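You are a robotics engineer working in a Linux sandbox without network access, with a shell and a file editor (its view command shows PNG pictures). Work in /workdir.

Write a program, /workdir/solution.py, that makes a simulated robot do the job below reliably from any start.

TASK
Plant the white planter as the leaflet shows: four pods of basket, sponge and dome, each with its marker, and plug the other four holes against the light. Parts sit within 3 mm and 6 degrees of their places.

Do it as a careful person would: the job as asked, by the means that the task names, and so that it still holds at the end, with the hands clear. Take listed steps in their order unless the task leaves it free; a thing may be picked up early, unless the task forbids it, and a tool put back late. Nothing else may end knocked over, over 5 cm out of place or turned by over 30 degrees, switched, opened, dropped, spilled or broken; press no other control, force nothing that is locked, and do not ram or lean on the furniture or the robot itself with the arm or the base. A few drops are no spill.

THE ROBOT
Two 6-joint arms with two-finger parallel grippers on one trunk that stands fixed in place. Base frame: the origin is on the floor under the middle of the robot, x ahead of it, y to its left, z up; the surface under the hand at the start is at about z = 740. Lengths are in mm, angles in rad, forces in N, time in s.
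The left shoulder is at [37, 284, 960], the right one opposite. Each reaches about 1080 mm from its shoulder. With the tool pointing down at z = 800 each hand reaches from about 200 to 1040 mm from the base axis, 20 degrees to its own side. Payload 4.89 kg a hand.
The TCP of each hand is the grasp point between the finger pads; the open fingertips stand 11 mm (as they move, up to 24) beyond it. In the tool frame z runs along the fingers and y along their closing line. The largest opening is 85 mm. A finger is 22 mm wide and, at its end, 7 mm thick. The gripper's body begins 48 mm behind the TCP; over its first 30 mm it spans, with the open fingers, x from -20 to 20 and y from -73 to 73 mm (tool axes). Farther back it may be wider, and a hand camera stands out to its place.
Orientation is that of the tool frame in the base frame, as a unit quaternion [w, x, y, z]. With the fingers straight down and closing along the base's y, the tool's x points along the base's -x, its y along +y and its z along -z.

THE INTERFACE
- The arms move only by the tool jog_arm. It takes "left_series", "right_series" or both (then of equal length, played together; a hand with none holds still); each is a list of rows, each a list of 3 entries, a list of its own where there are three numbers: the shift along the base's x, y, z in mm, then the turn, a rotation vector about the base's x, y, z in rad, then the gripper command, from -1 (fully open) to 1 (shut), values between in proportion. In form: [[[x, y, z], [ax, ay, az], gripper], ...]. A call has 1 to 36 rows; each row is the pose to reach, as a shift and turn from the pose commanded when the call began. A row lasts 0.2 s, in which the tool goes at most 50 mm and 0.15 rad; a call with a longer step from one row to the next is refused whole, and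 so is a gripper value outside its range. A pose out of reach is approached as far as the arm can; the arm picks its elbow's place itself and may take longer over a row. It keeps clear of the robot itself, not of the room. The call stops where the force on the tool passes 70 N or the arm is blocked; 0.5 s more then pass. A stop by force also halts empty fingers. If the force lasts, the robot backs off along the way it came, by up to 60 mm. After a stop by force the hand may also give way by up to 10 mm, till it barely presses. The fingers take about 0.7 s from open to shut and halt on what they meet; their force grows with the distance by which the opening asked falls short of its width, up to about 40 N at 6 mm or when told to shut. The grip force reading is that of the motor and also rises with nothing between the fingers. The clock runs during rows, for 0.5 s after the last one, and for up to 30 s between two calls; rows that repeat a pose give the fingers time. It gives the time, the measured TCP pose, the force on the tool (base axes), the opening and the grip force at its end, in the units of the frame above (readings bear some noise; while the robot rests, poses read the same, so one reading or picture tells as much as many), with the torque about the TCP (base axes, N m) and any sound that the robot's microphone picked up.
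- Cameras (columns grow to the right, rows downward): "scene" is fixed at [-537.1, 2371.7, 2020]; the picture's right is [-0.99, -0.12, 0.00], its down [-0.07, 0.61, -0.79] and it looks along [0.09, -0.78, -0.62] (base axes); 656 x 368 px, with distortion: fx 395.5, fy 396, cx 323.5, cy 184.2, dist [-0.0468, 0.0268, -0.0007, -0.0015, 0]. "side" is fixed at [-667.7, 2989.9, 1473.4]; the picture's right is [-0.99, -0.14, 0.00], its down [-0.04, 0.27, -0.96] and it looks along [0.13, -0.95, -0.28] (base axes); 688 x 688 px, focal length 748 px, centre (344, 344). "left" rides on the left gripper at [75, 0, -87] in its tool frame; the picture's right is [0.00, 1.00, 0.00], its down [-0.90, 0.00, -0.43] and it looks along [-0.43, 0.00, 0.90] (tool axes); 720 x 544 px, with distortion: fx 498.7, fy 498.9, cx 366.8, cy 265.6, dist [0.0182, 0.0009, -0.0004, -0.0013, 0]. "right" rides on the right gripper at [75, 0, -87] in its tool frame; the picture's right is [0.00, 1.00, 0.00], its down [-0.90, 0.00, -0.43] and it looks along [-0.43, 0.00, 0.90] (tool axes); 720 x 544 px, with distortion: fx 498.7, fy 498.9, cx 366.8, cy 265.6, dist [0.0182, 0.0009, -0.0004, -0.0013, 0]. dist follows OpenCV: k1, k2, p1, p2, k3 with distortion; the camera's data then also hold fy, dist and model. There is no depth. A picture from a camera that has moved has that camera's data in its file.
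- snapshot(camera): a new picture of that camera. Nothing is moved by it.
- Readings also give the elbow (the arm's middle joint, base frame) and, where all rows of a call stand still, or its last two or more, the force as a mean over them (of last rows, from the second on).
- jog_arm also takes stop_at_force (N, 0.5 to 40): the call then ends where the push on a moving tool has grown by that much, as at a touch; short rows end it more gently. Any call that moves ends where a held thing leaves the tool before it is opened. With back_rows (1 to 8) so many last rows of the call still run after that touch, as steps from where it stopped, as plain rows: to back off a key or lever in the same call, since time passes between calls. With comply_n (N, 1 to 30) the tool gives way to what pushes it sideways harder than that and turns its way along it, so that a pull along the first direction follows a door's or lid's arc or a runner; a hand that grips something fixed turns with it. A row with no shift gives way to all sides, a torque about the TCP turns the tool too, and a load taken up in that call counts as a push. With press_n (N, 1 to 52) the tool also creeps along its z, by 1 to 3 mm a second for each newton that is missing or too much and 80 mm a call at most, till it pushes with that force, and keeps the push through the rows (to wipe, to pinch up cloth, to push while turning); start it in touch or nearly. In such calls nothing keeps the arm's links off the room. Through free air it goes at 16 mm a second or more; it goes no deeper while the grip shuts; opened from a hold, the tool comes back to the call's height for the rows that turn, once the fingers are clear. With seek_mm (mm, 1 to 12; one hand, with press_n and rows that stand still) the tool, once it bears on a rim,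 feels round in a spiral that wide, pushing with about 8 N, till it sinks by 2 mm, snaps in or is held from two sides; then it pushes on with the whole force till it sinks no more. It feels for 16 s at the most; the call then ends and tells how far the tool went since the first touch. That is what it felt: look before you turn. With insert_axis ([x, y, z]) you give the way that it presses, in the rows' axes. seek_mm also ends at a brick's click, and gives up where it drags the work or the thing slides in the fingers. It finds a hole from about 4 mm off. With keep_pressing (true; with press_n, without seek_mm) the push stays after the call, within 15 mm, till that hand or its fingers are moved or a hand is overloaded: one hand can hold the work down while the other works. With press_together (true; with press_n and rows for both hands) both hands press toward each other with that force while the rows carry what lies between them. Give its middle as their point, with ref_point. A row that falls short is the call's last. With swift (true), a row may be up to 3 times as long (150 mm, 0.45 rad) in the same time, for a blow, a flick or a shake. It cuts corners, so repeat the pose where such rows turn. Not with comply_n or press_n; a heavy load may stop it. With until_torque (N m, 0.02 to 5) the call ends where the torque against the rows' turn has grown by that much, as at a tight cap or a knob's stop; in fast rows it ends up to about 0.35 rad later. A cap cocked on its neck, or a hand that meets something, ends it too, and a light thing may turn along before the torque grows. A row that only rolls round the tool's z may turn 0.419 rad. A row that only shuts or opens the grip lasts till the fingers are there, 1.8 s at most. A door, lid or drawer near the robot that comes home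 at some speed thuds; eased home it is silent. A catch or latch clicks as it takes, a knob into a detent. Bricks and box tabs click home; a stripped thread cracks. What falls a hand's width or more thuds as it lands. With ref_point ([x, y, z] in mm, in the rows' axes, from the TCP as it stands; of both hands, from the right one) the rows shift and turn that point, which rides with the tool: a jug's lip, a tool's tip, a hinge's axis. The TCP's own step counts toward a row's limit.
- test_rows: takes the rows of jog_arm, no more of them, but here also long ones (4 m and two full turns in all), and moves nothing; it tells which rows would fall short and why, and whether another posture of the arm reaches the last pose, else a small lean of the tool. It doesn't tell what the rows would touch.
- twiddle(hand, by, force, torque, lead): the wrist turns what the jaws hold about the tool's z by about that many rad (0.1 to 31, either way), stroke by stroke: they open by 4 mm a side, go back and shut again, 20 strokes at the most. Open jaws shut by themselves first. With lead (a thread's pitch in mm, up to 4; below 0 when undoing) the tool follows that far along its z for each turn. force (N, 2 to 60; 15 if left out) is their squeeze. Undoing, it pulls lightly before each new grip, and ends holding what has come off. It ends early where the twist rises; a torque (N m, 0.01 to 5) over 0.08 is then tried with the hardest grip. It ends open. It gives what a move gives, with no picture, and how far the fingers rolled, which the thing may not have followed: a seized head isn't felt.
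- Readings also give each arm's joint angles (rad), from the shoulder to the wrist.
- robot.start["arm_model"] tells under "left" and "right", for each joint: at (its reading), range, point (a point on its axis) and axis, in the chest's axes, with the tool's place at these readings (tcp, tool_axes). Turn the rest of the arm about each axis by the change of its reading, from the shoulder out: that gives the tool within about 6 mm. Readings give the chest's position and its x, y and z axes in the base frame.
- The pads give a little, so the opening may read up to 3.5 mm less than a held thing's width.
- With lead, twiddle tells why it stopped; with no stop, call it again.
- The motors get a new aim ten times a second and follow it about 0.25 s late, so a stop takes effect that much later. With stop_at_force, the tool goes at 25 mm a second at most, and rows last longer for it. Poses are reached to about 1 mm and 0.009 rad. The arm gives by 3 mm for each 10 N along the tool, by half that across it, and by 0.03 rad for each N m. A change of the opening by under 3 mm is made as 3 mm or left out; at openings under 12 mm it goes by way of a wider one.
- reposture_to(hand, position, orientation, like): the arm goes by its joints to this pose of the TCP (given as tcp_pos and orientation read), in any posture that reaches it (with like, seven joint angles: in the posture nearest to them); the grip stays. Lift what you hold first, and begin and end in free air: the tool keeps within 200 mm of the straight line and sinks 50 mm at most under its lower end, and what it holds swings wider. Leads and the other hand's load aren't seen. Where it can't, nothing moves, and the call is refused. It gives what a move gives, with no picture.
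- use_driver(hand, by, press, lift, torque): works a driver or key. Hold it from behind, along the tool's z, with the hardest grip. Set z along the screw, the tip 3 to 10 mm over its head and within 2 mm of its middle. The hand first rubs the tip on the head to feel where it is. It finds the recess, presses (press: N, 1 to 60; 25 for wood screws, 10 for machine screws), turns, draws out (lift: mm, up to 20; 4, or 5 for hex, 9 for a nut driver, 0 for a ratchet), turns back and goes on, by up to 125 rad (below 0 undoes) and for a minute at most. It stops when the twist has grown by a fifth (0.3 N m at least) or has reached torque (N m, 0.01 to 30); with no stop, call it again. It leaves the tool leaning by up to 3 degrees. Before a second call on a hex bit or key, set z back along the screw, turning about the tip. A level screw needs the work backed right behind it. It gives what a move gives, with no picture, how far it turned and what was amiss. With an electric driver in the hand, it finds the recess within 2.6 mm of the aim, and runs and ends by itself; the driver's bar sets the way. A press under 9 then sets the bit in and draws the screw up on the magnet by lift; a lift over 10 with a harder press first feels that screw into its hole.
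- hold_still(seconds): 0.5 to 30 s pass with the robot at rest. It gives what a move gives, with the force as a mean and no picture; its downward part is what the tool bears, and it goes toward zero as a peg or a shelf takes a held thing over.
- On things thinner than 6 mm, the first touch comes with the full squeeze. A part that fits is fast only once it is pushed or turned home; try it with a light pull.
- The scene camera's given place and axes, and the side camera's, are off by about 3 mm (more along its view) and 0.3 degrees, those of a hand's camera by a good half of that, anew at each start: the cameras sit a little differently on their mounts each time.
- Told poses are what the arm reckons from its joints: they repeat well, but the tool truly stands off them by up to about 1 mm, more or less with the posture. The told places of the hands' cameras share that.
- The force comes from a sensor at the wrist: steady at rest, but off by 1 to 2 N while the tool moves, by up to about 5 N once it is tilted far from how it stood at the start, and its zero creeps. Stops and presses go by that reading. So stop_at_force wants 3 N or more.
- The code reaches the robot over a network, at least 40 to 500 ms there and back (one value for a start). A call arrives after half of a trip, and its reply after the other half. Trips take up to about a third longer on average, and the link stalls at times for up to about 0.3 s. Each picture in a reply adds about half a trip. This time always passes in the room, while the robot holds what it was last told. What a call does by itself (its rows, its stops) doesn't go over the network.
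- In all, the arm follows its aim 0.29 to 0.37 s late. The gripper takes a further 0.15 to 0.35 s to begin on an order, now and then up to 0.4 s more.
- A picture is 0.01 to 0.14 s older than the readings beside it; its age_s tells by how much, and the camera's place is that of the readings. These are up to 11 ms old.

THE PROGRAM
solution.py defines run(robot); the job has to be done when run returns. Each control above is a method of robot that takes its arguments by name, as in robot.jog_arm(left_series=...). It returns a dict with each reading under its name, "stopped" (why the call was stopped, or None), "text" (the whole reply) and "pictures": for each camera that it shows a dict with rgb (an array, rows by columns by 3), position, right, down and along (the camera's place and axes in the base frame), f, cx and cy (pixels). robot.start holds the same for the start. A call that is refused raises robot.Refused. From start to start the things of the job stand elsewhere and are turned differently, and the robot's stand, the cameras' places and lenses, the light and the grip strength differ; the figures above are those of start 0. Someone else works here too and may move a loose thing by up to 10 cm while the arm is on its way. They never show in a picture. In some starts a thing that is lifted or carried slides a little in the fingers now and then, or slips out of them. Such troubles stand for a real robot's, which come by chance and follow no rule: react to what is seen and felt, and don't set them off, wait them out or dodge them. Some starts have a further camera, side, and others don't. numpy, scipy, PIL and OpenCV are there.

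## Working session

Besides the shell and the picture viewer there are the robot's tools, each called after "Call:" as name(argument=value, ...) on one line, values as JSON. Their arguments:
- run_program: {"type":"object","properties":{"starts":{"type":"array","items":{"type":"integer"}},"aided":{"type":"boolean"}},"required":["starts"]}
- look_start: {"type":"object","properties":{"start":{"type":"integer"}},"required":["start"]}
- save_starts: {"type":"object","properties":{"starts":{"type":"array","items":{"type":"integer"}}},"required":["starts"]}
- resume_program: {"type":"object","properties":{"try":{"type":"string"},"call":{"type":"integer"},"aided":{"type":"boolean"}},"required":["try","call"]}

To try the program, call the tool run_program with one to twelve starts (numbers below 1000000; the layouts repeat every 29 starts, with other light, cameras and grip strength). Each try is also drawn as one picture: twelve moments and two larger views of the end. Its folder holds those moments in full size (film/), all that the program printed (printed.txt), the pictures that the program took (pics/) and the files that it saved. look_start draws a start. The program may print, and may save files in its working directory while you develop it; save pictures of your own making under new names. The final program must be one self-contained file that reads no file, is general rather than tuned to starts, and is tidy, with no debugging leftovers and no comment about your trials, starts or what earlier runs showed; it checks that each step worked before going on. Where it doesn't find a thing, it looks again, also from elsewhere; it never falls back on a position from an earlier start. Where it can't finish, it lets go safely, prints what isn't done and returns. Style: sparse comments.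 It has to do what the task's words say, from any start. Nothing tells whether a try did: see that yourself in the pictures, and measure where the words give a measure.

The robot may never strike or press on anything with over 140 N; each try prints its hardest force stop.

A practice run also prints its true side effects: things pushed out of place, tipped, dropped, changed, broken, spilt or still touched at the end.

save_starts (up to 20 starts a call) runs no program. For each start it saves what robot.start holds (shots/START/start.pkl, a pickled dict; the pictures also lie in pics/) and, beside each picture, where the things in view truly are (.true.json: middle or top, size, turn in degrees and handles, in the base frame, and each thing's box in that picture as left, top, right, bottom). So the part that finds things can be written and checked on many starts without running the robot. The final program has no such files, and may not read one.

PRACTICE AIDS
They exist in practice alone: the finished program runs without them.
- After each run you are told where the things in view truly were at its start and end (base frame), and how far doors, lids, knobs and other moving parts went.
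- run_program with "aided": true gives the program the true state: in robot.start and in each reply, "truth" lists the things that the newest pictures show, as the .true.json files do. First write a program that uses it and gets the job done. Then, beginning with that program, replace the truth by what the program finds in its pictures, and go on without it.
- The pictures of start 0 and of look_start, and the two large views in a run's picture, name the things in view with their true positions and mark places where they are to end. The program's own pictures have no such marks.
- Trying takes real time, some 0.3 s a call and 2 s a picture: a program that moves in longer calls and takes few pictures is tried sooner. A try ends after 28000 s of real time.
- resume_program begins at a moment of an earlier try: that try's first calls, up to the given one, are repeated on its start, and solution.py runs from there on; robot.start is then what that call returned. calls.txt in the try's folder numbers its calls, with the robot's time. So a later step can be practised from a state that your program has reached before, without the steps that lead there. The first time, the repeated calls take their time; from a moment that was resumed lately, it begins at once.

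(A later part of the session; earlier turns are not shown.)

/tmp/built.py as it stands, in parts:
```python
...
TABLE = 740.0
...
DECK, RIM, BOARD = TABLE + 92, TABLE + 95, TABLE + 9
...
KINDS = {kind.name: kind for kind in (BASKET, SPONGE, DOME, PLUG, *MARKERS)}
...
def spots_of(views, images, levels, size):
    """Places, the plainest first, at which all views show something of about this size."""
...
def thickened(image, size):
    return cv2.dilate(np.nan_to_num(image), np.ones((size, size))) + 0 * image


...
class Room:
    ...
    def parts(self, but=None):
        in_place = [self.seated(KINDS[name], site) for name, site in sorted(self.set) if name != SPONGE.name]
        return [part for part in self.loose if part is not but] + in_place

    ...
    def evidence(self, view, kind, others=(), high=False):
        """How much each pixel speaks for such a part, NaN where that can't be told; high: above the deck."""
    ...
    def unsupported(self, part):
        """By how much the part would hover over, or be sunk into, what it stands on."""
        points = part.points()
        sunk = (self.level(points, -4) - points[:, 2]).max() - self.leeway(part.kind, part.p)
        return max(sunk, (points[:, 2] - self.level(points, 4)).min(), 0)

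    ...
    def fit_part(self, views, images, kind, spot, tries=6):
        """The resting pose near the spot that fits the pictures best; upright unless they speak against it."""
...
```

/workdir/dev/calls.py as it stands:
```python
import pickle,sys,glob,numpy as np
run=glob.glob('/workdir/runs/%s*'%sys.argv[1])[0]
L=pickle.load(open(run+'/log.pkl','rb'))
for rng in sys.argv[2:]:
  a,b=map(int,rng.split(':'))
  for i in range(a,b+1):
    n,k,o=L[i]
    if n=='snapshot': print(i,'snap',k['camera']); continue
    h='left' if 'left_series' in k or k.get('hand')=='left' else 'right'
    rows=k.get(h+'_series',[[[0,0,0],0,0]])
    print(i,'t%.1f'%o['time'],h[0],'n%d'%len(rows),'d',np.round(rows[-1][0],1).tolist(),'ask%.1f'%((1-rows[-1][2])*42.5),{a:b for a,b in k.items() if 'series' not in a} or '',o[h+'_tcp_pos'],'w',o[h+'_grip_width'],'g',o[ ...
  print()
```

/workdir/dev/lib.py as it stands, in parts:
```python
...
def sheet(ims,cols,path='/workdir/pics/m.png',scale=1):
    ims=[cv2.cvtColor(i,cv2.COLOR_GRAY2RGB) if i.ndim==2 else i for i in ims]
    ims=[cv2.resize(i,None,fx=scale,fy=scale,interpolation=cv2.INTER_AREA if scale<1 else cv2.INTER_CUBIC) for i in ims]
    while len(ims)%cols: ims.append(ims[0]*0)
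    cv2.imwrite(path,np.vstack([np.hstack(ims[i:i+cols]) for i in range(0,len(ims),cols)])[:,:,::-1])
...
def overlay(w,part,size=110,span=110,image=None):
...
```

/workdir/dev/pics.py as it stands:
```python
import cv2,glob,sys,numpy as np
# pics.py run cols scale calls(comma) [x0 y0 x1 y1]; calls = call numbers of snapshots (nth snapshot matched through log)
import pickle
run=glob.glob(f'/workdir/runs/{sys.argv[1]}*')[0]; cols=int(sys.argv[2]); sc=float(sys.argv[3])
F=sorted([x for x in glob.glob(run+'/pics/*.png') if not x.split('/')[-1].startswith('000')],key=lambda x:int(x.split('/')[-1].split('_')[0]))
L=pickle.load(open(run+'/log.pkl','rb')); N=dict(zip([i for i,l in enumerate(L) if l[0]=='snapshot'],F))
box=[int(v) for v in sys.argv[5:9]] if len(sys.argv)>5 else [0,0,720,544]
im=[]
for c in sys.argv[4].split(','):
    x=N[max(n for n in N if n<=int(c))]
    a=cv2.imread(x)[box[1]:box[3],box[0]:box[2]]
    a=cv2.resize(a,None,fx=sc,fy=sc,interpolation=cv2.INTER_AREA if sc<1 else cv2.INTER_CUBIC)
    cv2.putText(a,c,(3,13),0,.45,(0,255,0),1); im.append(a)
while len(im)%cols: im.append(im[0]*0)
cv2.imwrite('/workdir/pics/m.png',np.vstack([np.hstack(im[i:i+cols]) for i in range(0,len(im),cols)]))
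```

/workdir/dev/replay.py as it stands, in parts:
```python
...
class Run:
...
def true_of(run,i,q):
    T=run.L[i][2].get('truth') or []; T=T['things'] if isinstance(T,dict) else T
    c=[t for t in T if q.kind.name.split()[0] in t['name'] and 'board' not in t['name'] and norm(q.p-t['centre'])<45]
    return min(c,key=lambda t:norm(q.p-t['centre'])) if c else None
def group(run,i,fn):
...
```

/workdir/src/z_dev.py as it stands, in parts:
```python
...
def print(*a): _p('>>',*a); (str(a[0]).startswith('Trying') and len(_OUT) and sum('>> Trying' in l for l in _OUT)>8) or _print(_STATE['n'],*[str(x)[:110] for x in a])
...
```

```bash
cd /workdir; python dev/calls.py 030_start131 443:452 620:623 945:947 982:984| cut -c1-175; python dev/pics.py 030_start131 4 0.46 444,450,621,945,982,1532,289,1036; cp pics/m.png pics/m1.png; python dev/pics.py 030_start136 4 0.46 306,595,1133,1317; python -c "
import cv2,numpy as np
cv2.imwrite('pics/m.png',np.vstack([cv2.imread('pics/m1.png'),cv2.imread('pics/m.png')]))"
```

```text
443 t1211.5 r n11 d [80.8, -80.4, 21.9] ask32.5  [708.0, 142.7, 885.9] w 33.2 g 1.7 F [0.0, -0.2, -0.1]  
444 snap right
445 t1213.8 r n6 d [-0.3, 0.5, -18.0] ask32.5 {'stop_at_force': 6} [708.0, 143.0, 883.5] w 33.2 g 2.5 F [-0.4, -0.3, 1.3] stopped in row 4 (right hand): the force on the tool 
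446 t1215.2 r n2 d [0.0, 0.0, 2.4] ask32.5  [707.9, 143.0, 885.7] w 33.2 g 2.1 F [-0.2, 0.1, -0.1]  
447 t1218.7 r n11 d [-80.0, 80.0, -25.9] ask32.5  [627.9, 223.6, 859.5] w 33.2 g 2.0 F [-0.1, -0.2, 0.2]  
448 snap right
449 t1222.7 r n11 d [79.8, -80.1, 26.2] ask32.5  [707.6, 143.0, 885.7] w 33.2 g 2.0 F [-0.6, 0.0, 0.3]  
450 snap right
451 t1225.1 r n6 d [0.2, 0.2, -17.8] ask32.5 {'stop_at_force': 6} [707.5, 143.1, 883.1] w 33.2 g 2.8 F [0.3, 0.0, 1.6] stopped in row 4 (right hand): the force on the tool cha
452 t1226.6 r n2 d [0.0, 0.0, 2.8] ask32.5  [707.5, 143.2, 885.4] w 33.2 g 1.7 F [0.2, 0.0, -0.5]  

620 t1733.4 r n11 d [80.6, -79.8, 26.0] ask32.9  [709.1, 142.9, 886.1] w 35.3 g 7.2 F [0.1, 0.0, -0.2]  
621 snap right
622 t1736.0 r n6 d [-0.0, 0.2, -17.7] ask32.9 {'stop_at_force': 6} [709.4, 143.2, 878.5] w 35.6 g 7.4 F [-0.3, -0.2, 0.6] stopped in row 5 (right hand): the force on the tool 
623 t1737.4 r n2 d [0.0, 0.0, 7.9] ask32.9  [709.5, 143.1, 886.2] w 35.6 g 7.1 F [0.1, -0.2, -1.0]  

945 snap right
946 t2648.8 r n6 d [-0.2, 0.4, -18.6] ask0.0 {'stop_at_force': 6} [763.6, 111.5, 884.3] w 2.5 g 34.0 F [0.2, 0.2, 0.9] stopped in row 5 (right hand): the force on the tool cha
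947 t2650.2 r n2 d [0.0, 0.0, 8.0] ask0.0  [763.6, 111.3, 892.0] w 2.5 g 33.7 F [0.0, 0.3, -0.6]  

982 snap right
983 t2734.1 r n6 d [-0.0, 0.6, -18.5] ask0.0 {'stop_at_force': 6} [763.4, 111.7, 884.3] w 2.5 g 34.0 F [0.1, 0.6, 0.8] stopped in row 5 (right hand): the force on the tool cha
984 t2735.6 r n2 d [0.0, 0.0, 7.7] ask0.0  [763.3, 111.6, 891.6] w 2.5 g 33.7 F [0.3, 0.5, -0.3]  
```

View /workdir/pics/m.png

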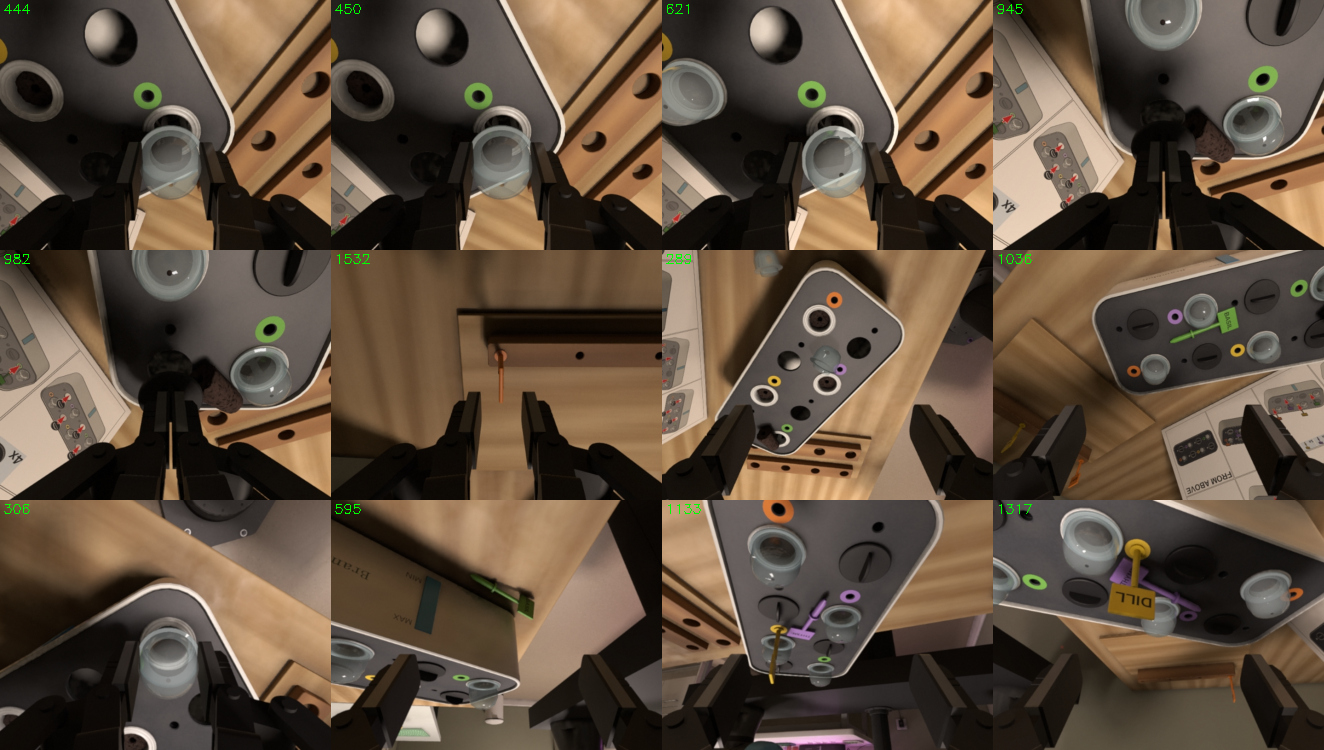

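```bash
cd /workdir/dev; cat > t40.py <<'E'
from replay import *
ims=[]
for name,i,fn,kn,c in (('030_start131',1037,'look_around','basil marker',(663,4,837)),('030_start136',1133,'examine','thyme marker',(550,-66,837)),('030_start136',1317,'examine','thyme marker',(514,-30,837)),('030_start136',595,'examine','basil marker',(372,-60,748))):
    run=Run(name); j,V,ks=group(run,i,fn); r=j.room; kind=KINDS[kn]; r.loose=[q for q in r.loose if q.kind is not kind]; high=c[2]>800
    I=[r.evidence(v,kind,r.parts(),high) for v in V]
    S=spots_of(V,[thickened(x,9) for x in I],(DECK if high else TABLE)+np.r_[3,20:90:15],5)
    f=r.fit_part(V,I,kind,np.array(c,float) if fn=='examine' or not S else S[0]); t=true_of(run,ks[-1],f)
    print(ks,[s.tolist() for s in S[:3]],f.p.round(),round(f.tilt),round(f.misfit,2),r.unsupported(f),t and(t['centre'],t['tilt']))
    V=(V*2)[:4]; I=(I*2)[:4]
    ims+=[overlay(v,f,165,130) for v in V]+[overlay(v,f,165,130,x) for v,x in zip(V,I)]
sheet(ims,8)
E
python t40.py
```

```text
[1033, 1035] [[676.0, 32.0, 835.0], [656.0, -16.0, 835.0]] [662.   4. 837.] 94 0.09 0.0 ([663.0, 4.0, 837.0], 94)
[1126, 1128, 1130, 1133] [[528.0, -44.0, 835.0], [504.0, -20.0, 835.0]] [516. -31. 837.] 94 0.55 0.0 ([514.0, -30.0, 837.0], 94)
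[1310, 1312, 1314, 1317] [[524.0, -40.0, 835.0]] [521. -27. 834.] 93 1.19 0 ([514.0, -30.0, 837.0], 94)
[588, 591, 593, 595] [[388.0, -64.0, 743.0], [344.0, -48.0, 743.0]] [365. -57. 749.] 95 0.47 7.8400541218046556 ([371.0, -60.0, 750.0], 80)
```

View /workdir/pics/m.png

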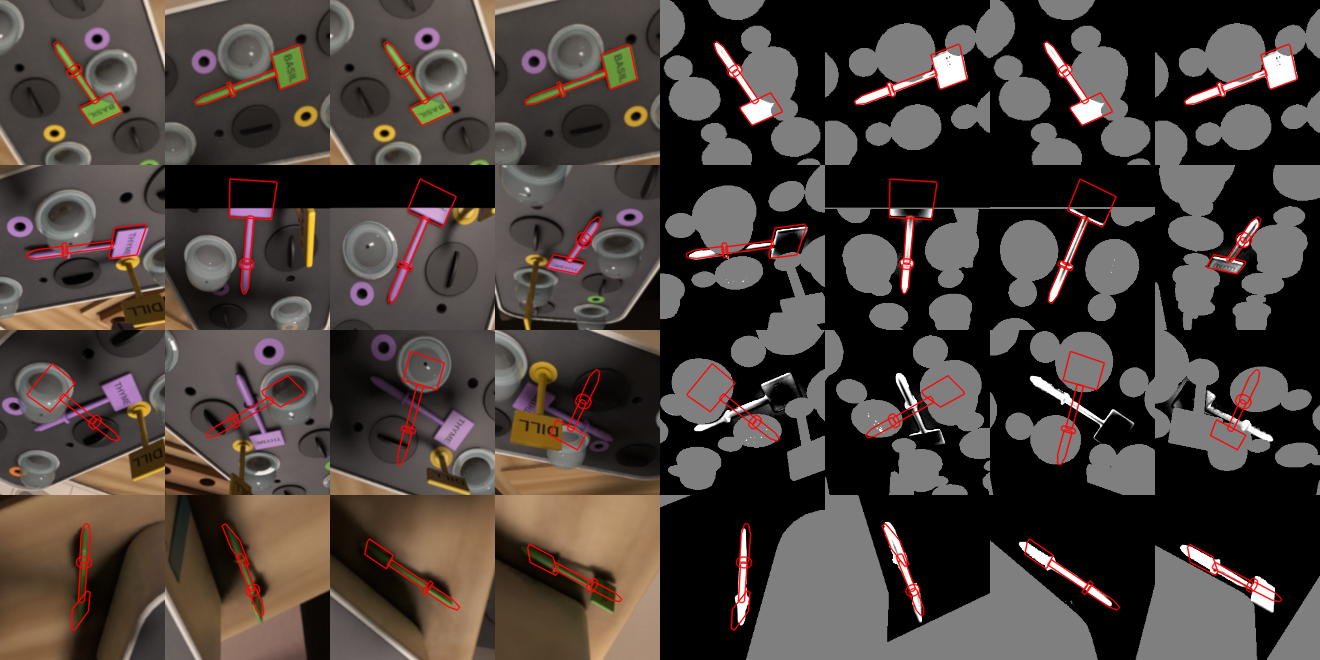

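```bash
cd /workdir; wc -l src/*.py; cat build.sh; cat src/a_base.py src/b_arm.py
```

```text
    68 src/a_base.py
   161 src/b_arm.py
   130 src/c_view.py
   185 src/d_fixtures.py
   352 src/e_parts.py
   330 src/f_room.py
   246 src/g_plan.py
   434 src/h_job.py
    87 src/z_dev.py
  1993 total
#!/bin/bash
# build.sh [final]
cd /workdir
python - "$1" <<'PY'
import glob,sys
fs=sorted(glob.glob('src/[a-y]_*.py'))+([] if sys.argv[1]=='final' else ['src/z_dev.py'])
open('solution.py','w').write('\n\n\n'.join(open(f).read().strip('\n') for f in fs)+'\n')
PY
python -m py_compile solution.py && wc -l solution.py
"""Plants the white planter as its leaflet shows: baskets, sponges, domes, plugs, markers."""
import contextlib
import copy
import functools
import itertools
from collections import namedtuple

import cv2
import numpy as np
from scipy import ndimage
from scipy.spatial.transform import Rotation

X, Y, Z = np.eye(3)
TABLE = 740.0


def unit(v):
    v = np.asarray(v, float)
    return v / np.maximum(np.linalg.norm(v, axis=-1, keepdims=True), 1e-9)


def norm(v):
    return float(np.linalg.norm(v))


def turn(axis, degrees):
    return Rotation.from_rotvec(unit(axis) * np.radians(degrees)).as_matrix()


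def heading(degrees):
    return np.array([np.cos(np.radians(degrees)), np.sin(np.radians(degrees)), 0.0])


def leaning(azimuth, tilt):
    """The direction that leans by tilt from straight up, toward azimuth."""
    return heading(azimuth) * np.sin(np.radians(tilt)) + Z * np.cos(np.radians(tilt))


def angle(a, b):
    return float(np.degrees(np.arccos(np.clip(unit(a) @ unit(b), -1, 1))))


def across(axis):
    """Two unit vectors square to axis and to each other."""
    u = unit(np.cross(Y if abs(axis[1]) < 0.9 else X, axis))
    return u, np.cross(axis, u)


def tool_axes(z, y):
    z = unit(z)
    y = unit(y - z * (y @ z))
    return np.column_stack([np.cross(y, z), y, z])


def upright_tool(yaw=0.0):
    return tool_axes(-Z, heading(yaw + 90))


def circle(n):
    t = np.arange(n) * 2 * np.pi / n
    return np.column_stack([np.cos(t), np.sin(t), np.zeros(n)])


def sphere(n):
    """Directions spread evenly, from straight up to straight down."""
    return np.array([leaning(137.508 * k, np.degrees(np.arccos(1 - (2 * k + 1) / n))) for k in range(n)])


# ---------------------------------------------------------------- arms

Posture = namedtuple("Posture", "reach twist side joints")
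CAMERA_AT = np.array([75.0, 0.0, -87.3])


def finger_reach(opening):
    """How far the fingertips stand beyond the TCP."""
    return float(np.sqrt(57.15 ** 2 - (opening / 2 - 4.9) ** 2) - 32.3)


def camera_turn(picture):
    return Rotation.from_matrix([picture[k] for k in ("right", "down", "along")]).as_matrix()


class Setback(Exception):
    """A step did not work out and has to be tried afresh."""


class Arm:
    UPPER, FORE, OFFSET, WRIST, HAND = 425.0, 392.0, 134.0, 100.0, 242.0
    MAX_TWIST = 165.0

    def __init__(self, robot, name):
        self.robot, self.name = robot, name
        self.sign = 1 if name == "left" else -1
        start = robot.start
        self.base = np.add(start["chest position"], start["arm_model"][name]["point"][0])
        self.read(start)
        self.p, self.R, self.asked = self.at, self.axes, 85.0
        self.camera_axes = camera_turn(start["pictures"][name]) @ self.axes
        self.mount_error, self.wood, self.held = np.zeros(6), None, None
        self.rest = np.array([420.0, 420.0 * self.sign, 1120.0])

    def read(self, reply):
        w, x, y, z = reply[self.name + "_orientation"]
        self.at = np.array(reply[self.name + "_tcp_pos"], float)
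        self.axes = Rotation.from_quat([x, y, z, w]).as_matrix()
        self.opening = reply[self.name + "_grip_width"]
        self.squeeze = reply[self.name + "_gripper_force"]
        self.force = np.array(reply[self.name + "_force"], float)

    def wrist_axes(self, p, z):
        wrist = p - self.HAND * z
        d = wrist - self.base
        swing = np.arcsin(np.clip(self.sign * self.OFFSET / np.hypot(d[0], d[1]), -1, 1))
        side = heading(np.degrees(np.arctan2(d[1], d[0]) + swing) + 90)
        return wrist, side, unit(np.cross(z, side))

    def posture(self, p, R):
        """Where the links lie with the tool at this pose, elbow up."""
        z = R[:, 2]
        wrist, side, bend = self.wrist_axes(p, z)
        twist = np.degrees(np.arctan2(R[:, 0] @ np.cross(z, bend), -R[:, 0] @ bend))
        knuckle = wrist - self.WRIST * bend
        span = knuckle + self.sign * self.OFFSET * side - self.base
        reach = norm(span)
        along = min((self.UPPER ** 2 - self.FORE ** 2 + reach ** 2) / (2 * reach), self.UPPER)
        rise = np.sqrt(self.UPPER ** 2 - along ** 2)
        elbow = self.base + span / reach * along + np.cross(span / reach, side) * rise
        end = self.base + span
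        return Posture(reach, twist, side, np.array([wrist, knuckle, end, (end + elbow) / 2, elbow]))

    def reaches(self, p, R):
        posture = self.posture(p, R)
        return (240 < posture.reach < 795 and abs(posture.twist) < self.MAX_TWIST
                and abs(posture.side @ R[:, 2]) < 0.94)

    def way(self, p0, R0, p1, R1, step=45.0):
        """Poses along a straight line, the wrist turning the way that its joints allow."""
        twist0, twist1 = self.posture(p0, R0).twist, self.posture(p1, R1).twist
        sweep = angle(R0[:, 2], R1[:, 2])
        same = norm(R1 - R0) < 0.05
        n = int(max(norm(p1 - p0) / step, 0 if same else (abs(twist1 - twist0) + sweep) / 7.5)) + 1
        while True:
            poses = []
            for t in np.arange(1, n + 1) / n:
                p = p0 + t * (p1 - p0)
                z = unit((1 - t) * R0[:, 2] + t * R1[:, 2])
                bend = turn(-z, twist0 + t * (twist1 - twist0)) @ self.wrist_axes(p, z)[2]
                poses.append((p, R1 if same else tool_axes(z, np.cross(bend, z))))
            turns = np.array([R0] + [R for _, R in poses])
            if np.linalg.norm(np.diff(turns, axis=0), axis=(1, 2)).max() < 0.135 * np.sqrt(2):
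                return poses
            n += max(1, n // 5)

    def play(self, poses, settle=1, **options):
        """Runs through these poses; gives the reason if the robot stopped before their end."""
        poses = list(poses) + [poses[-1]] * settle
        grip = float(np.clip(1 - self.asked / 42.5, -1, 1))
        while poses:
            rows = []
            for p, R in poses[:36]:
                rotation = Rotation.from_matrix(R @ self.R.T).as_rotvec()
                if norm(rotation) > 2.0:
                    break
                rows.append([(p - self.p).tolist(), rotation.tolist(), grip])
            try:
                reply = self.robot.jog_arm(**{self.name + "_series": rows}, **options)
            except self.robot.Refused as refusal:
                raise Setback(f"a move was refused: {refusal}") from None
            self.read(reply)
            self.p, self.R = poses[len(rows) - 1]
            poses = poses[len(rows):]
            off = norm(self.at - self.p) > 6 or norm(self.axes - self.R) > 0.06
            if reply["stopped"] or (off and not poses):
                self.p, self.R = self.at, self.axes
                return reply["stopped"] or "fell short"
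        self.p = (self.p + self.at) / 2
        self.R = Rotation.from_matrix(np.array([self.R, self.axes])).mean().as_matrix()
        return None

    def slide(self, shift, step, **options):
        """A straight move without turning."""
        n = int(norm(shift) / step) + 1
        return self.play([(self.p + shift * t / n, self.R) for t in range(1, n + 1)], **options)

    def home_in(self, p, R, step, **options):
        """A short straight move to this pose, reckoned from where the tool truly is."""
        shift, rotation = p - self.at, Rotation.from_matrix(R @ self.axes.T).as_rotvec()
        n = int(max(norm(shift) / step, norm(rotation) / 0.07)) + 1
        return self.play([(self.p + shift * t, Rotation.from_rotvec(rotation * t).as_matrix() @ self.R)
                          for t in np.arange(1, n + 1) / n], **options)

    def set_opening(self, opening):
        if opening != self.asked:
            self.asked = opening
            if self.play([(self.p, self.R)]):
                self.play([(self.p, self.R)])

    def set_gap(self, gap):
        """Brings the empty fingers to this very opening; they move in coarse steps, so it may take a few goes."""
        for i, detour in enumerate((85, 85, 22.5, 50.3, 0, 85, 41.6, 15.2, 62.4, 85)):
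            self.set_opening(detour)
            self.set_opening(gap - 0.3 + 0.15 * (i % 3))
            if -0.4 - 0.1 * max(i - 4, 0) < self.opening - gap < 0.4:
                break
        self.asked = self.opening

    def grips(self):
        return self.squeeze > 0.35 and (self.asked > 0 or self.opening > 1.2)

    def look(self):
        picture = self.robot.snapshot(camera=self.name)["pictures"][self.name]
        self.axes = camera_turn(picture).T @ self.camera_axes
        return View(self, picture)

    def carried(self, p, R):
        """The held part with the tool at this pose."""
        return self.held.moved(p + R @ self.held.p, R @ self.held.R)

    def viewpoint(self, target, toward_camera, distance, yaw=0.0, above=0.0):
        """The tool pose that has the target so many degrees above the picture's middle."""
        sight = -unit(toward_camera)
        right = unit(heading(yaw + 90) - sight * (sight @ heading(yaw + 90)))
        along = turn(right, -above) @ sight
        R = np.column_stack([right, np.cross(along, right), along]) @ self.camera_axes
        R = tool_axes(R[:, 2], R[:, 1])
        return target - sight * distance - R @ CAMERA_AT, R
```

```bash
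cd /workdir; cat src/c_view.py src/d_fixtures.py
```

```text
# ---------------------------------------------------------------- pictures

def ramp(values, low, high):
    return np.clip((values - low) / (high - low), 0, 1)


def blur(image, sigma):
    if sigma < 8:
        return cv2.GaussianBlur(image, (0, 0), sigma)
    small = cv2.resize(image, None, fx=0.125, fy=0.125, interpolation=cv2.INTER_AREA)
    return cv2.resize(cv2.GaussianBlur(small, (0, 0), sigma / 8), image.shape[::-1])


def surrounding(image, where):
    """The local mean of the image over these pixels."""
    weight = where.astype(np.float32)
    overall = (image * weight).sum() / (weight.sum() + 1)
    return (blur(image * weight, 24) + 1e-3 * overall) / (blur(weight, 24) + 1e-3)


def sample(image, pixels):
    """Interpolated values at these pixels, NaN outside the picture."""
    flat = pixels.reshape(-1, 2).astype(np.float32)
    padded = np.resize(flat, (-(-len(flat) // 1024), 1024, 2))
    values = cv2.remap(image, padded, None, cv2.INTER_LINEAR, borderValue=np.nan)
    return values.ravel()[:len(flat)].reshape(pixels.shape[:-1])


def known_mean(values, axis=None, default=np.nan):
    count = np.isfinite(values).sum(axis)
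    return np.where(count > 0, np.nansum(values, axis) / np.maximum(count, 1), default)


def box_corners(low, high):
    return np.array([[x, y, z] for x in (low[0], high[0]) for y in (low[1], high[1])
                     for z in (low[2], high[2])], float)


def finger_boxes(opening):
    """Boxes that hold the finger on the +y side: pad, backing, link."""
    inner, tip = opening / 2, finger_reach(opening)
    return [((-11, inner, tip - 38), (11, inner + 7.5, tip)),
            ((-11, inner, tip - 38), (11, inner + 14.5, tip - 6)),
            ((-14, max(inner - 4, 0), tip - 56), (14, inner + 27, tip - 36))]


class View:
    """One picture of a hand camera, freed of distortion, its colours taken relative to the table's wood."""

    def __init__(self, arm, picture):
        self.arm, self.tool = arm, (arm.at, arm.axes)
        self.focal = np.array([picture["f"], picture.get("fy", picture["f"])])
        self.middle = np.array([picture["cx"], picture["cy"]])
        lens = np.array([[self.focal[0], 0, self.middle[0]], [0, self.focal[1], self.middle[1]], [0, 0, 1]])
        rgb = cv2.undistort(picture["rgb"], lens, np.array(picture.get("dist", np.zeros(5)), float))
        self.told_at = arm.at + arm.axes @ CAMERA_AT
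        self.told_axes = camera_turn(picture)
        self.mount(arm.mount_error)

        self.hidden = np.ones(rgb.shape[:2], bool)
        self.hidden[4:-4, 4:-4] = False
        for side in (1, -1):
            for box in finger_boxes(arm.opening):
                self.hidden |= self.outline(arm.at + box_corners(*box) * [1, side, 1] @ arm.axes.T, grow=6)

        self.rgb = cv2.GaussianBlur(rgb.astype(np.float32), (0, 0), 0.7)
        red, green, blue = np.log(self.rgb + 2).transpose(2, 0, 1)
        warm, greenish = red - blue, 2 * green - red - blue
        if arm.wood is None:
            wood = ~self.hidden & (warm > np.percentile(warm[~self.hidden], 88) - 0.12)
            arm.wood = float(np.median(warm[wood])), float(np.median(greenish[wood]))
        self.pale, self.green = arm.wood[0] - warm, greenish - arm.wood[1]
        self.light = (red + green + blue) / 3
        wood = ~self.hidden & (abs(self.pale) < 0.19) & (abs(self.green) < 0.06)
        self.bright = self.light - surrounding(self.light, wood)
        self.paler = self.pale - surrounding(self.pale, wood)

    def mount(self, error):
        self.at = self.told_at + error[:3] @ self.told_axes
        self.axes = Rotation.from_rotvec(error[3:]).as_matrix() @ self.told_axes

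    def project(self, points):
        local = (points - self.at) @ self.axes.T
        return local[..., :2] / np.maximum(local[..., 2:], 1.0) * self.focal + self.middle

    def rays(self, pixels):
        flat = (pixels - self.middle) / self.focal
        return unit(np.concatenate([flat, np.ones_like(flat[..., :1])], axis=-1) @ self.axes)

    def on_level(self, pixels, z):
        rays = self.rays(pixels)
        return self.at + rays * ((z - self.at[2]) / rays[..., 2])[..., None]

    def outline(self, points, grow=0):
        """The pixels that the convex hull of these points covers, as far as it lies before the camera."""
        mask = np.zeros(self.hidden.shape, np.uint8)
        depth = (points - self.at) @ self.axes[2] - 25
        front, back = depth > 0, depth <= 0
        if not front.any():
            return mask > 0
        share = (depth[front, None] / (depth[front, None] - depth[back]))[..., None]
        cuts = (1 - share) * points[front, None] + share * points[back]
        hull = cv2.convexHull(self.project(np.vstack([points[front], *cuts])).round().astype(np.int32))
        cv2.fillConvexPoly(mask, hull, 1)
        if grow:
            cv2.polylines(mask, [hull], True, 1, 2 * grow)
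        return mask > 0

    def outlines(self, parts, grow=0):
        mask = np.zeros(self.hidden.shape, bool)
        for part in parts:
            for piece in part.pieces:
                mask |= self.outline(part.p + piece @ part.R.T, grow)
        return mask

    def seen(self, image, hidden=False):
        return np.where(self.hidden | hidden, np.nan, image).astype(np.float32)


def climb(score, start, spread, rounds=8, tries=120):
    """Random search for the highest score near start; score takes many guesses at once."""
    random = np.random.default_rng(0)
    best, spread = np.array(start, float), np.array(spread, float)
    for _ in range(rounds):
        guesses = best + random.standard_normal((tries, len(best))) * spread
        guesses[0] = best
        top = guesses[np.argsort(-score(guesses))[:tries // 8]]
        best = np.average(top, axis=0, weights=np.linspace(1, 0.1, len(top)) ** 2)
        spread = 0.35 * spread + 0.65 * top.std(axis=0)
    return best, float(score(best[None])[0])
# ---------------------------------------------------------------- planter, boards, leaflet

DECK, RIM, BOARD = TABLE + 92, TABLE + 95, TABLE + 9
HOLES = np.array([[u, v, DECK] for u in (-119, -47, 25, 97) for v in (-32, 32)], float)
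SLOTS = HOLES + 31 * X
HOLE_RADIUS, SLOT_RADIUS, RING_RADIUS = 16.0, 3.75, 9.5
TABLE_LENGTH, CELL = 1204.0, 4.0
GROUND = np.stack(np.meshgrid(np.arange(120, 1240, CELL), np.arange(-820, 820, CELL), indexing="ij"), axis=-1)


def placed(points, pose):
    """Points of a thing that stands at (x, y, yaw); for several poses, a set of points each."""
    x, y, yaw = np.moveaxis(np.asarray(pose, float), -1, 0)[..., None]
    c, s = np.cos(np.radians(yaw)), np.sin(np.radians(yaw))
    u, v, z = np.transpose(points)
    return np.stack([x + c * u - s * v, y + s * u + c * v, z + 0 * x], axis=-1)


def within(points, pose):
    """The points in the frame of a thing that stands at (x, y, yaw)."""
    return (points - [pose[0], pose[1], 0]) @ turn(Z, pose[2])


def rounded_box(half_u, half_v, corner, z, spacing):
    """Points around a box with round corners, and their outward normals."""
    points, normals = [], []
    for quarter in range(4):
        a, b = (half_u, half_v)[quarter % 2], (half_v, half_u)[quarter % 2]
        side = np.linspace(corner - b, b - corner, max(2, int(2 * (b - corner) / spacing)))
        bend = np.array([heading(t) for t in np.linspace(0, 90, int(1.6 * corner / spacing) + 2)[1:-1]])
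        bend = bend.reshape(-1, 3)
        spin = turn(Z, 90 * quarter).T
        points += [(a * X + side[:, None] * Y) @ spin, ([a - corner, b - corner, 0] + corner * bend) @ spin]
        normals += [np.tile(X @ spin, (len(side), 1)), bend @ spin]
    return np.vstack(points) + z * Z, np.vstack(normals)


def from_above(views, images, z):
    """The mean of the images over the level plane at this height."""
    points = np.dstack([GROUND, np.full(GROUND.shape[:2], z)])
    return known_mean(np.array([sample(image, view.project(points)) for view, image in zip(views, images)]), 0)


def locate(views, images, inside, outside, yaws, allowed=True):
    """Poses (x, y, yaw), best first, at which the images are high inside and low outside."""
    points = np.vstack([inside, outside])
    weights = np.r_[np.full(len(inside), 1 / len(inside)), np.full(len(outside), -1 / len(outside))]
    layers = {z: np.nan_to_num(from_above(views, images, z) - 0.5).astype(np.float32) for z in set(points[:, 2])}
    half = int(np.hypot(*points.T[:2]).max() / CELL) + 1
    found = []
    for yaw in yaws:
        cells = np.round(placed(points, (0, 0, yaw))[:, :2] / CELL).astype(int) + half
        score = 0
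        for z, layer in layers.items():
            kernel = np.zeros((2 * half + 1,) * 2, np.float32)
            np.add.at(kernel, tuple(cells.T), weights * (points[:, 2] == z))
            score = score + cv2.filter2D(layer, -1, kernel, borderType=cv2.BORDER_CONSTANT)
        score = np.where(allowed, score, -1)
        best = np.unravel_index(np.argmax(score), score.shape)
        found.append((score[best], *GROUND[best], yaw))

    def contrast(poses):
        at = placed(points, poses)
        values = np.array([sample(image, view.project(at)) for view, image in zip(views, images)])
        return known_mean(values, 0, 0.5) @ weights
    return climb(contrast, max(found)[1:], (3, 3, 1.5), rounds=5)


def deck_edges():
    """Points on the edges in the deck, their outward normals, and whether the outside is lighter (0: either)."""
    rim, rim_normals = rounded_box(155.3, 72.6, 30, DECK + 1.5, 7)
    groups = [(rim, rim_normals, 1)]
    for hole, slot in zip(HOLES, SLOTS):
        groups += [(hole + HOLE_RADIUS * circle(24), circle(24), 0), (slot + SLOT_RADIUS * circle(8), circle(8), 1),
                   (slot + RING_RADIUS * circle(16), circle(16), -1)]
    return (np.vstack([g[0] for g in groups]), np.vstack([g[1] for g in groups]),
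            np.concatenate([np.full(len(g[0]), g[2]) for g in groups]))


EDGE_POINTS, EDGE_NORMALS, EDGE_SENSE = deck_edges()


def find_edges(view, image, pose, reach):
    """The deck's edges that show within reach of their places: their numbers and pixels."""
    steps = np.linspace(-reach, reach, 25)
    lines = EDGE_POINTS[:, None] + steps[:, None] * EDGE_NORMALS[:, None]
    profile = sample(image, view.project(placed(lines.reshape(-1, 3), pose))).reshape(len(lines), -1)
    whole = np.isfinite(profile).all(axis=1)
    slope = np.gradient(np.nan_to_num(profile), steps, axis=1)
    slope = np.where(EDGE_SENSE[:, None] == 0, abs(slope), slope * EDGE_SENSE[:, None])
    peak = slope.argmax(axis=1)
    near = (abs(np.arange(25) - peak[:, None]) * (steps[1] - steps[0]) < 1.1) * np.maximum(slope, 0) ** 2
    shift = near @ steps / np.maximum(near.sum(axis=1), 1e-9)
    strong = slope.max(axis=1) * norm(view.at[2] - DECK) / 300 > 0.09 * np.nan_to_num(profile).mean(axis=1) + 1.5
    index = np.flatnonzero(whole & strong & (peak > 1) & (peak < 23))
    points = EDGE_POINTS[index] + shift[index, None] * EDGE_NORMALS[index]
    return index, view.project(placed(points, pose))


def fit_planter(views, pose, reaches=(8, 4, 2.5, 2), calibrate=False, covered=None, doubt=50.0):
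    """Moves the pose, and if asked the camera's mount, onto the edges. Also gives how many of them fit."""
    covered = covered or [False] * len(views)
    images = [view.seen(view.rgb.max(axis=2), mask) for view, mask in zip(views, covered)]
    state = np.r_[pose, views[0].arm.mount_error] if calibrate else np.array(pose, float)
    spread = np.array([doubt, doubt, doubt / 3, 1.2, 1.2, 2.2, 0.002, 0.002, 0.002])[:len(state)]
    expected = np.r_[pose, np.zeros(6)][:len(state)]

    def misses(state):
        result = []
        for view, (index, pixels) in zip(views, edges):
            if calibrate:
                view.mount(state[3:])
            off = view.on_level(pixels, EDGE_POINTS[index, 2]) - placed(EDGE_POINTS[index], state[:3])
            result.append((off * placed(EDGE_NORMALS[index], (0, 0, state[2]))).sum(axis=1))
        return np.concatenate(result)

    for reach in reaches:
        edges = [find_edges(view, image, state[:3], reach) for view, image in zip(views, images)]
        for _ in range(4):
            miss = misses(state)
            slopes = np.column_stack([(misses(state + step) - miss) * 1e3 for step in np.diag(spread) * 1e-3])
            weight = 0.5 / (1 + (miss / (0.2 * reach)) ** 2) ** 2
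            normal = slopes.T @ (slopes * weight[:, None]) + np.eye(len(state))
            state = state - spread * np.linalg.solve(normal, slopes.T @ (miss * weight) + (state - expected) / spread)
    miss = misses(state)
    if calibrate:
        views[0].arm.mount_error = state[3:]
    return state[:3], int((abs(miss) < 0.6).sum())


def grid(us, vs, z):
    return np.array([[u, v, z] for u in us for v in vs], float)


def find_planter(views):
    """The planter's pose, as yet uncertain by half a turn, or None."""
    images = [view.seen(ramp(view.pale, 0.3, 0.45)) for view in views]
    inside = np.vstack([rounded_box(a, a - 82, 25, DECK, 12)[0] for a in (150, 125)])
    outside = np.vstack([rounded_box(a, a - 82, 35, DECK, 12)[0] for a in (164, 176)])
    pose, contrast = locate(views, images, inside, outside, range(-90, 90, 4))
    return pose if contrast > 0.55 else None


def find_table(views):
    """The corners of the table top, as far as the views show it; a wall runs along its right end."""
    images = [view.seen(blur(view.pale + 1.5 * abs(view.green), 2) < 0.22) for view in views]
    wood = cv2.morphologyEx((from_above(views, images, TABLE) > 0.7).astype(np.uint8), cv2.MORPH_OPEN, np.ones((5, 5)))
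    rows, columns = (np.flatnonzero(count > 0.3 * count.max())[[0, -1]] for count in (wood.sum(1), wood.sum(0)))
    right, left = GROUND[0, columns, 1] + [-2, 2]
    return grid(GROUND[rows, 0, 0] + [-2, 2], [max(right, left - TABLE_LENGTH), left], TABLE)


Block = namedtuple("Block", "u half_u half_v top corner")
PLANTER = Block(0, 158.5, 76, DECK, 32)
BASKET_BOARD = [Block(0, 75, 150, BOARD, 0), Block(35, 21, 127, TABLE + 25, 0), Block(-40, 19, 127, TABLE + 25, 0)]
DOME_BOARD = [Block(0, 105, 150, BOARD, 0), Block(74, 13, 120, TABLE + 39, 0)]
LEAFLET_HALF_WIDTH, LEAFLET_HALF_DEPTH, LEAFLET_TOP, LEAFLET_SLOPE = 210.0, 96.5, TABLE + 265, 0.55


def rack_border(rack, gap):
    half_u, half_v = rack.half_u + gap, rack.half_v + gap
    return rack.u * X + np.vstack([grid([-half_u, half_u], np.linspace(-half_v, half_v, 20), rack.top),
                                   grid(np.linspace(4 - rack.half_u, rack.half_u - 4, 12), [-half_v, half_v], rack.top)])


def leaflet_face(us, z):
    return grid(us, [(z - TABLE) * LEAFLET_SLOPE - LEAFLET_HALF_DEPTH], z)


def find_board(views, hidden, blocks, allowed):
    """The boards are of the table's colour; they are found by their darker, redder racks."""
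    images = [view.seen(ramp(-view.green - 0.25 * view.pale, 0.02, 0.09) * (view.pale < 0.1), mask | (view.pale > 0.2))
              for view, mask in zip(views, hidden)]
    inside, outside = (np.vstack([rack_border(rack, gap) for rack in blocks[1:] for gap in gaps])
                       for gaps in ((-2, -6), (3, 8)))
    return locate(views, images, inside, outside, range(-120, -57, 3), allowed)


def find_leaflet(views, hidden, allowed):
    images = [view.seen(ramp(view.pale, 0.16, 0.28), mask) for view, mask in zip(views, hidden)]
    levels = TABLE + np.array([10, 60, 120])
    inside = np.vstack([leaflet_face(np.linspace(-200, 200, 21), z) for z in levels])
    outside = np.vstack([leaflet_face([-240, -230, -220, 220, 230, 240], z) for z in levels[:2]]
                        + [grid(np.linspace(-200, 200, 21), [-104], TABLE)])
    return locate(views, images, inside, outside, range(-126, -50, 4), allowed)[0]
```

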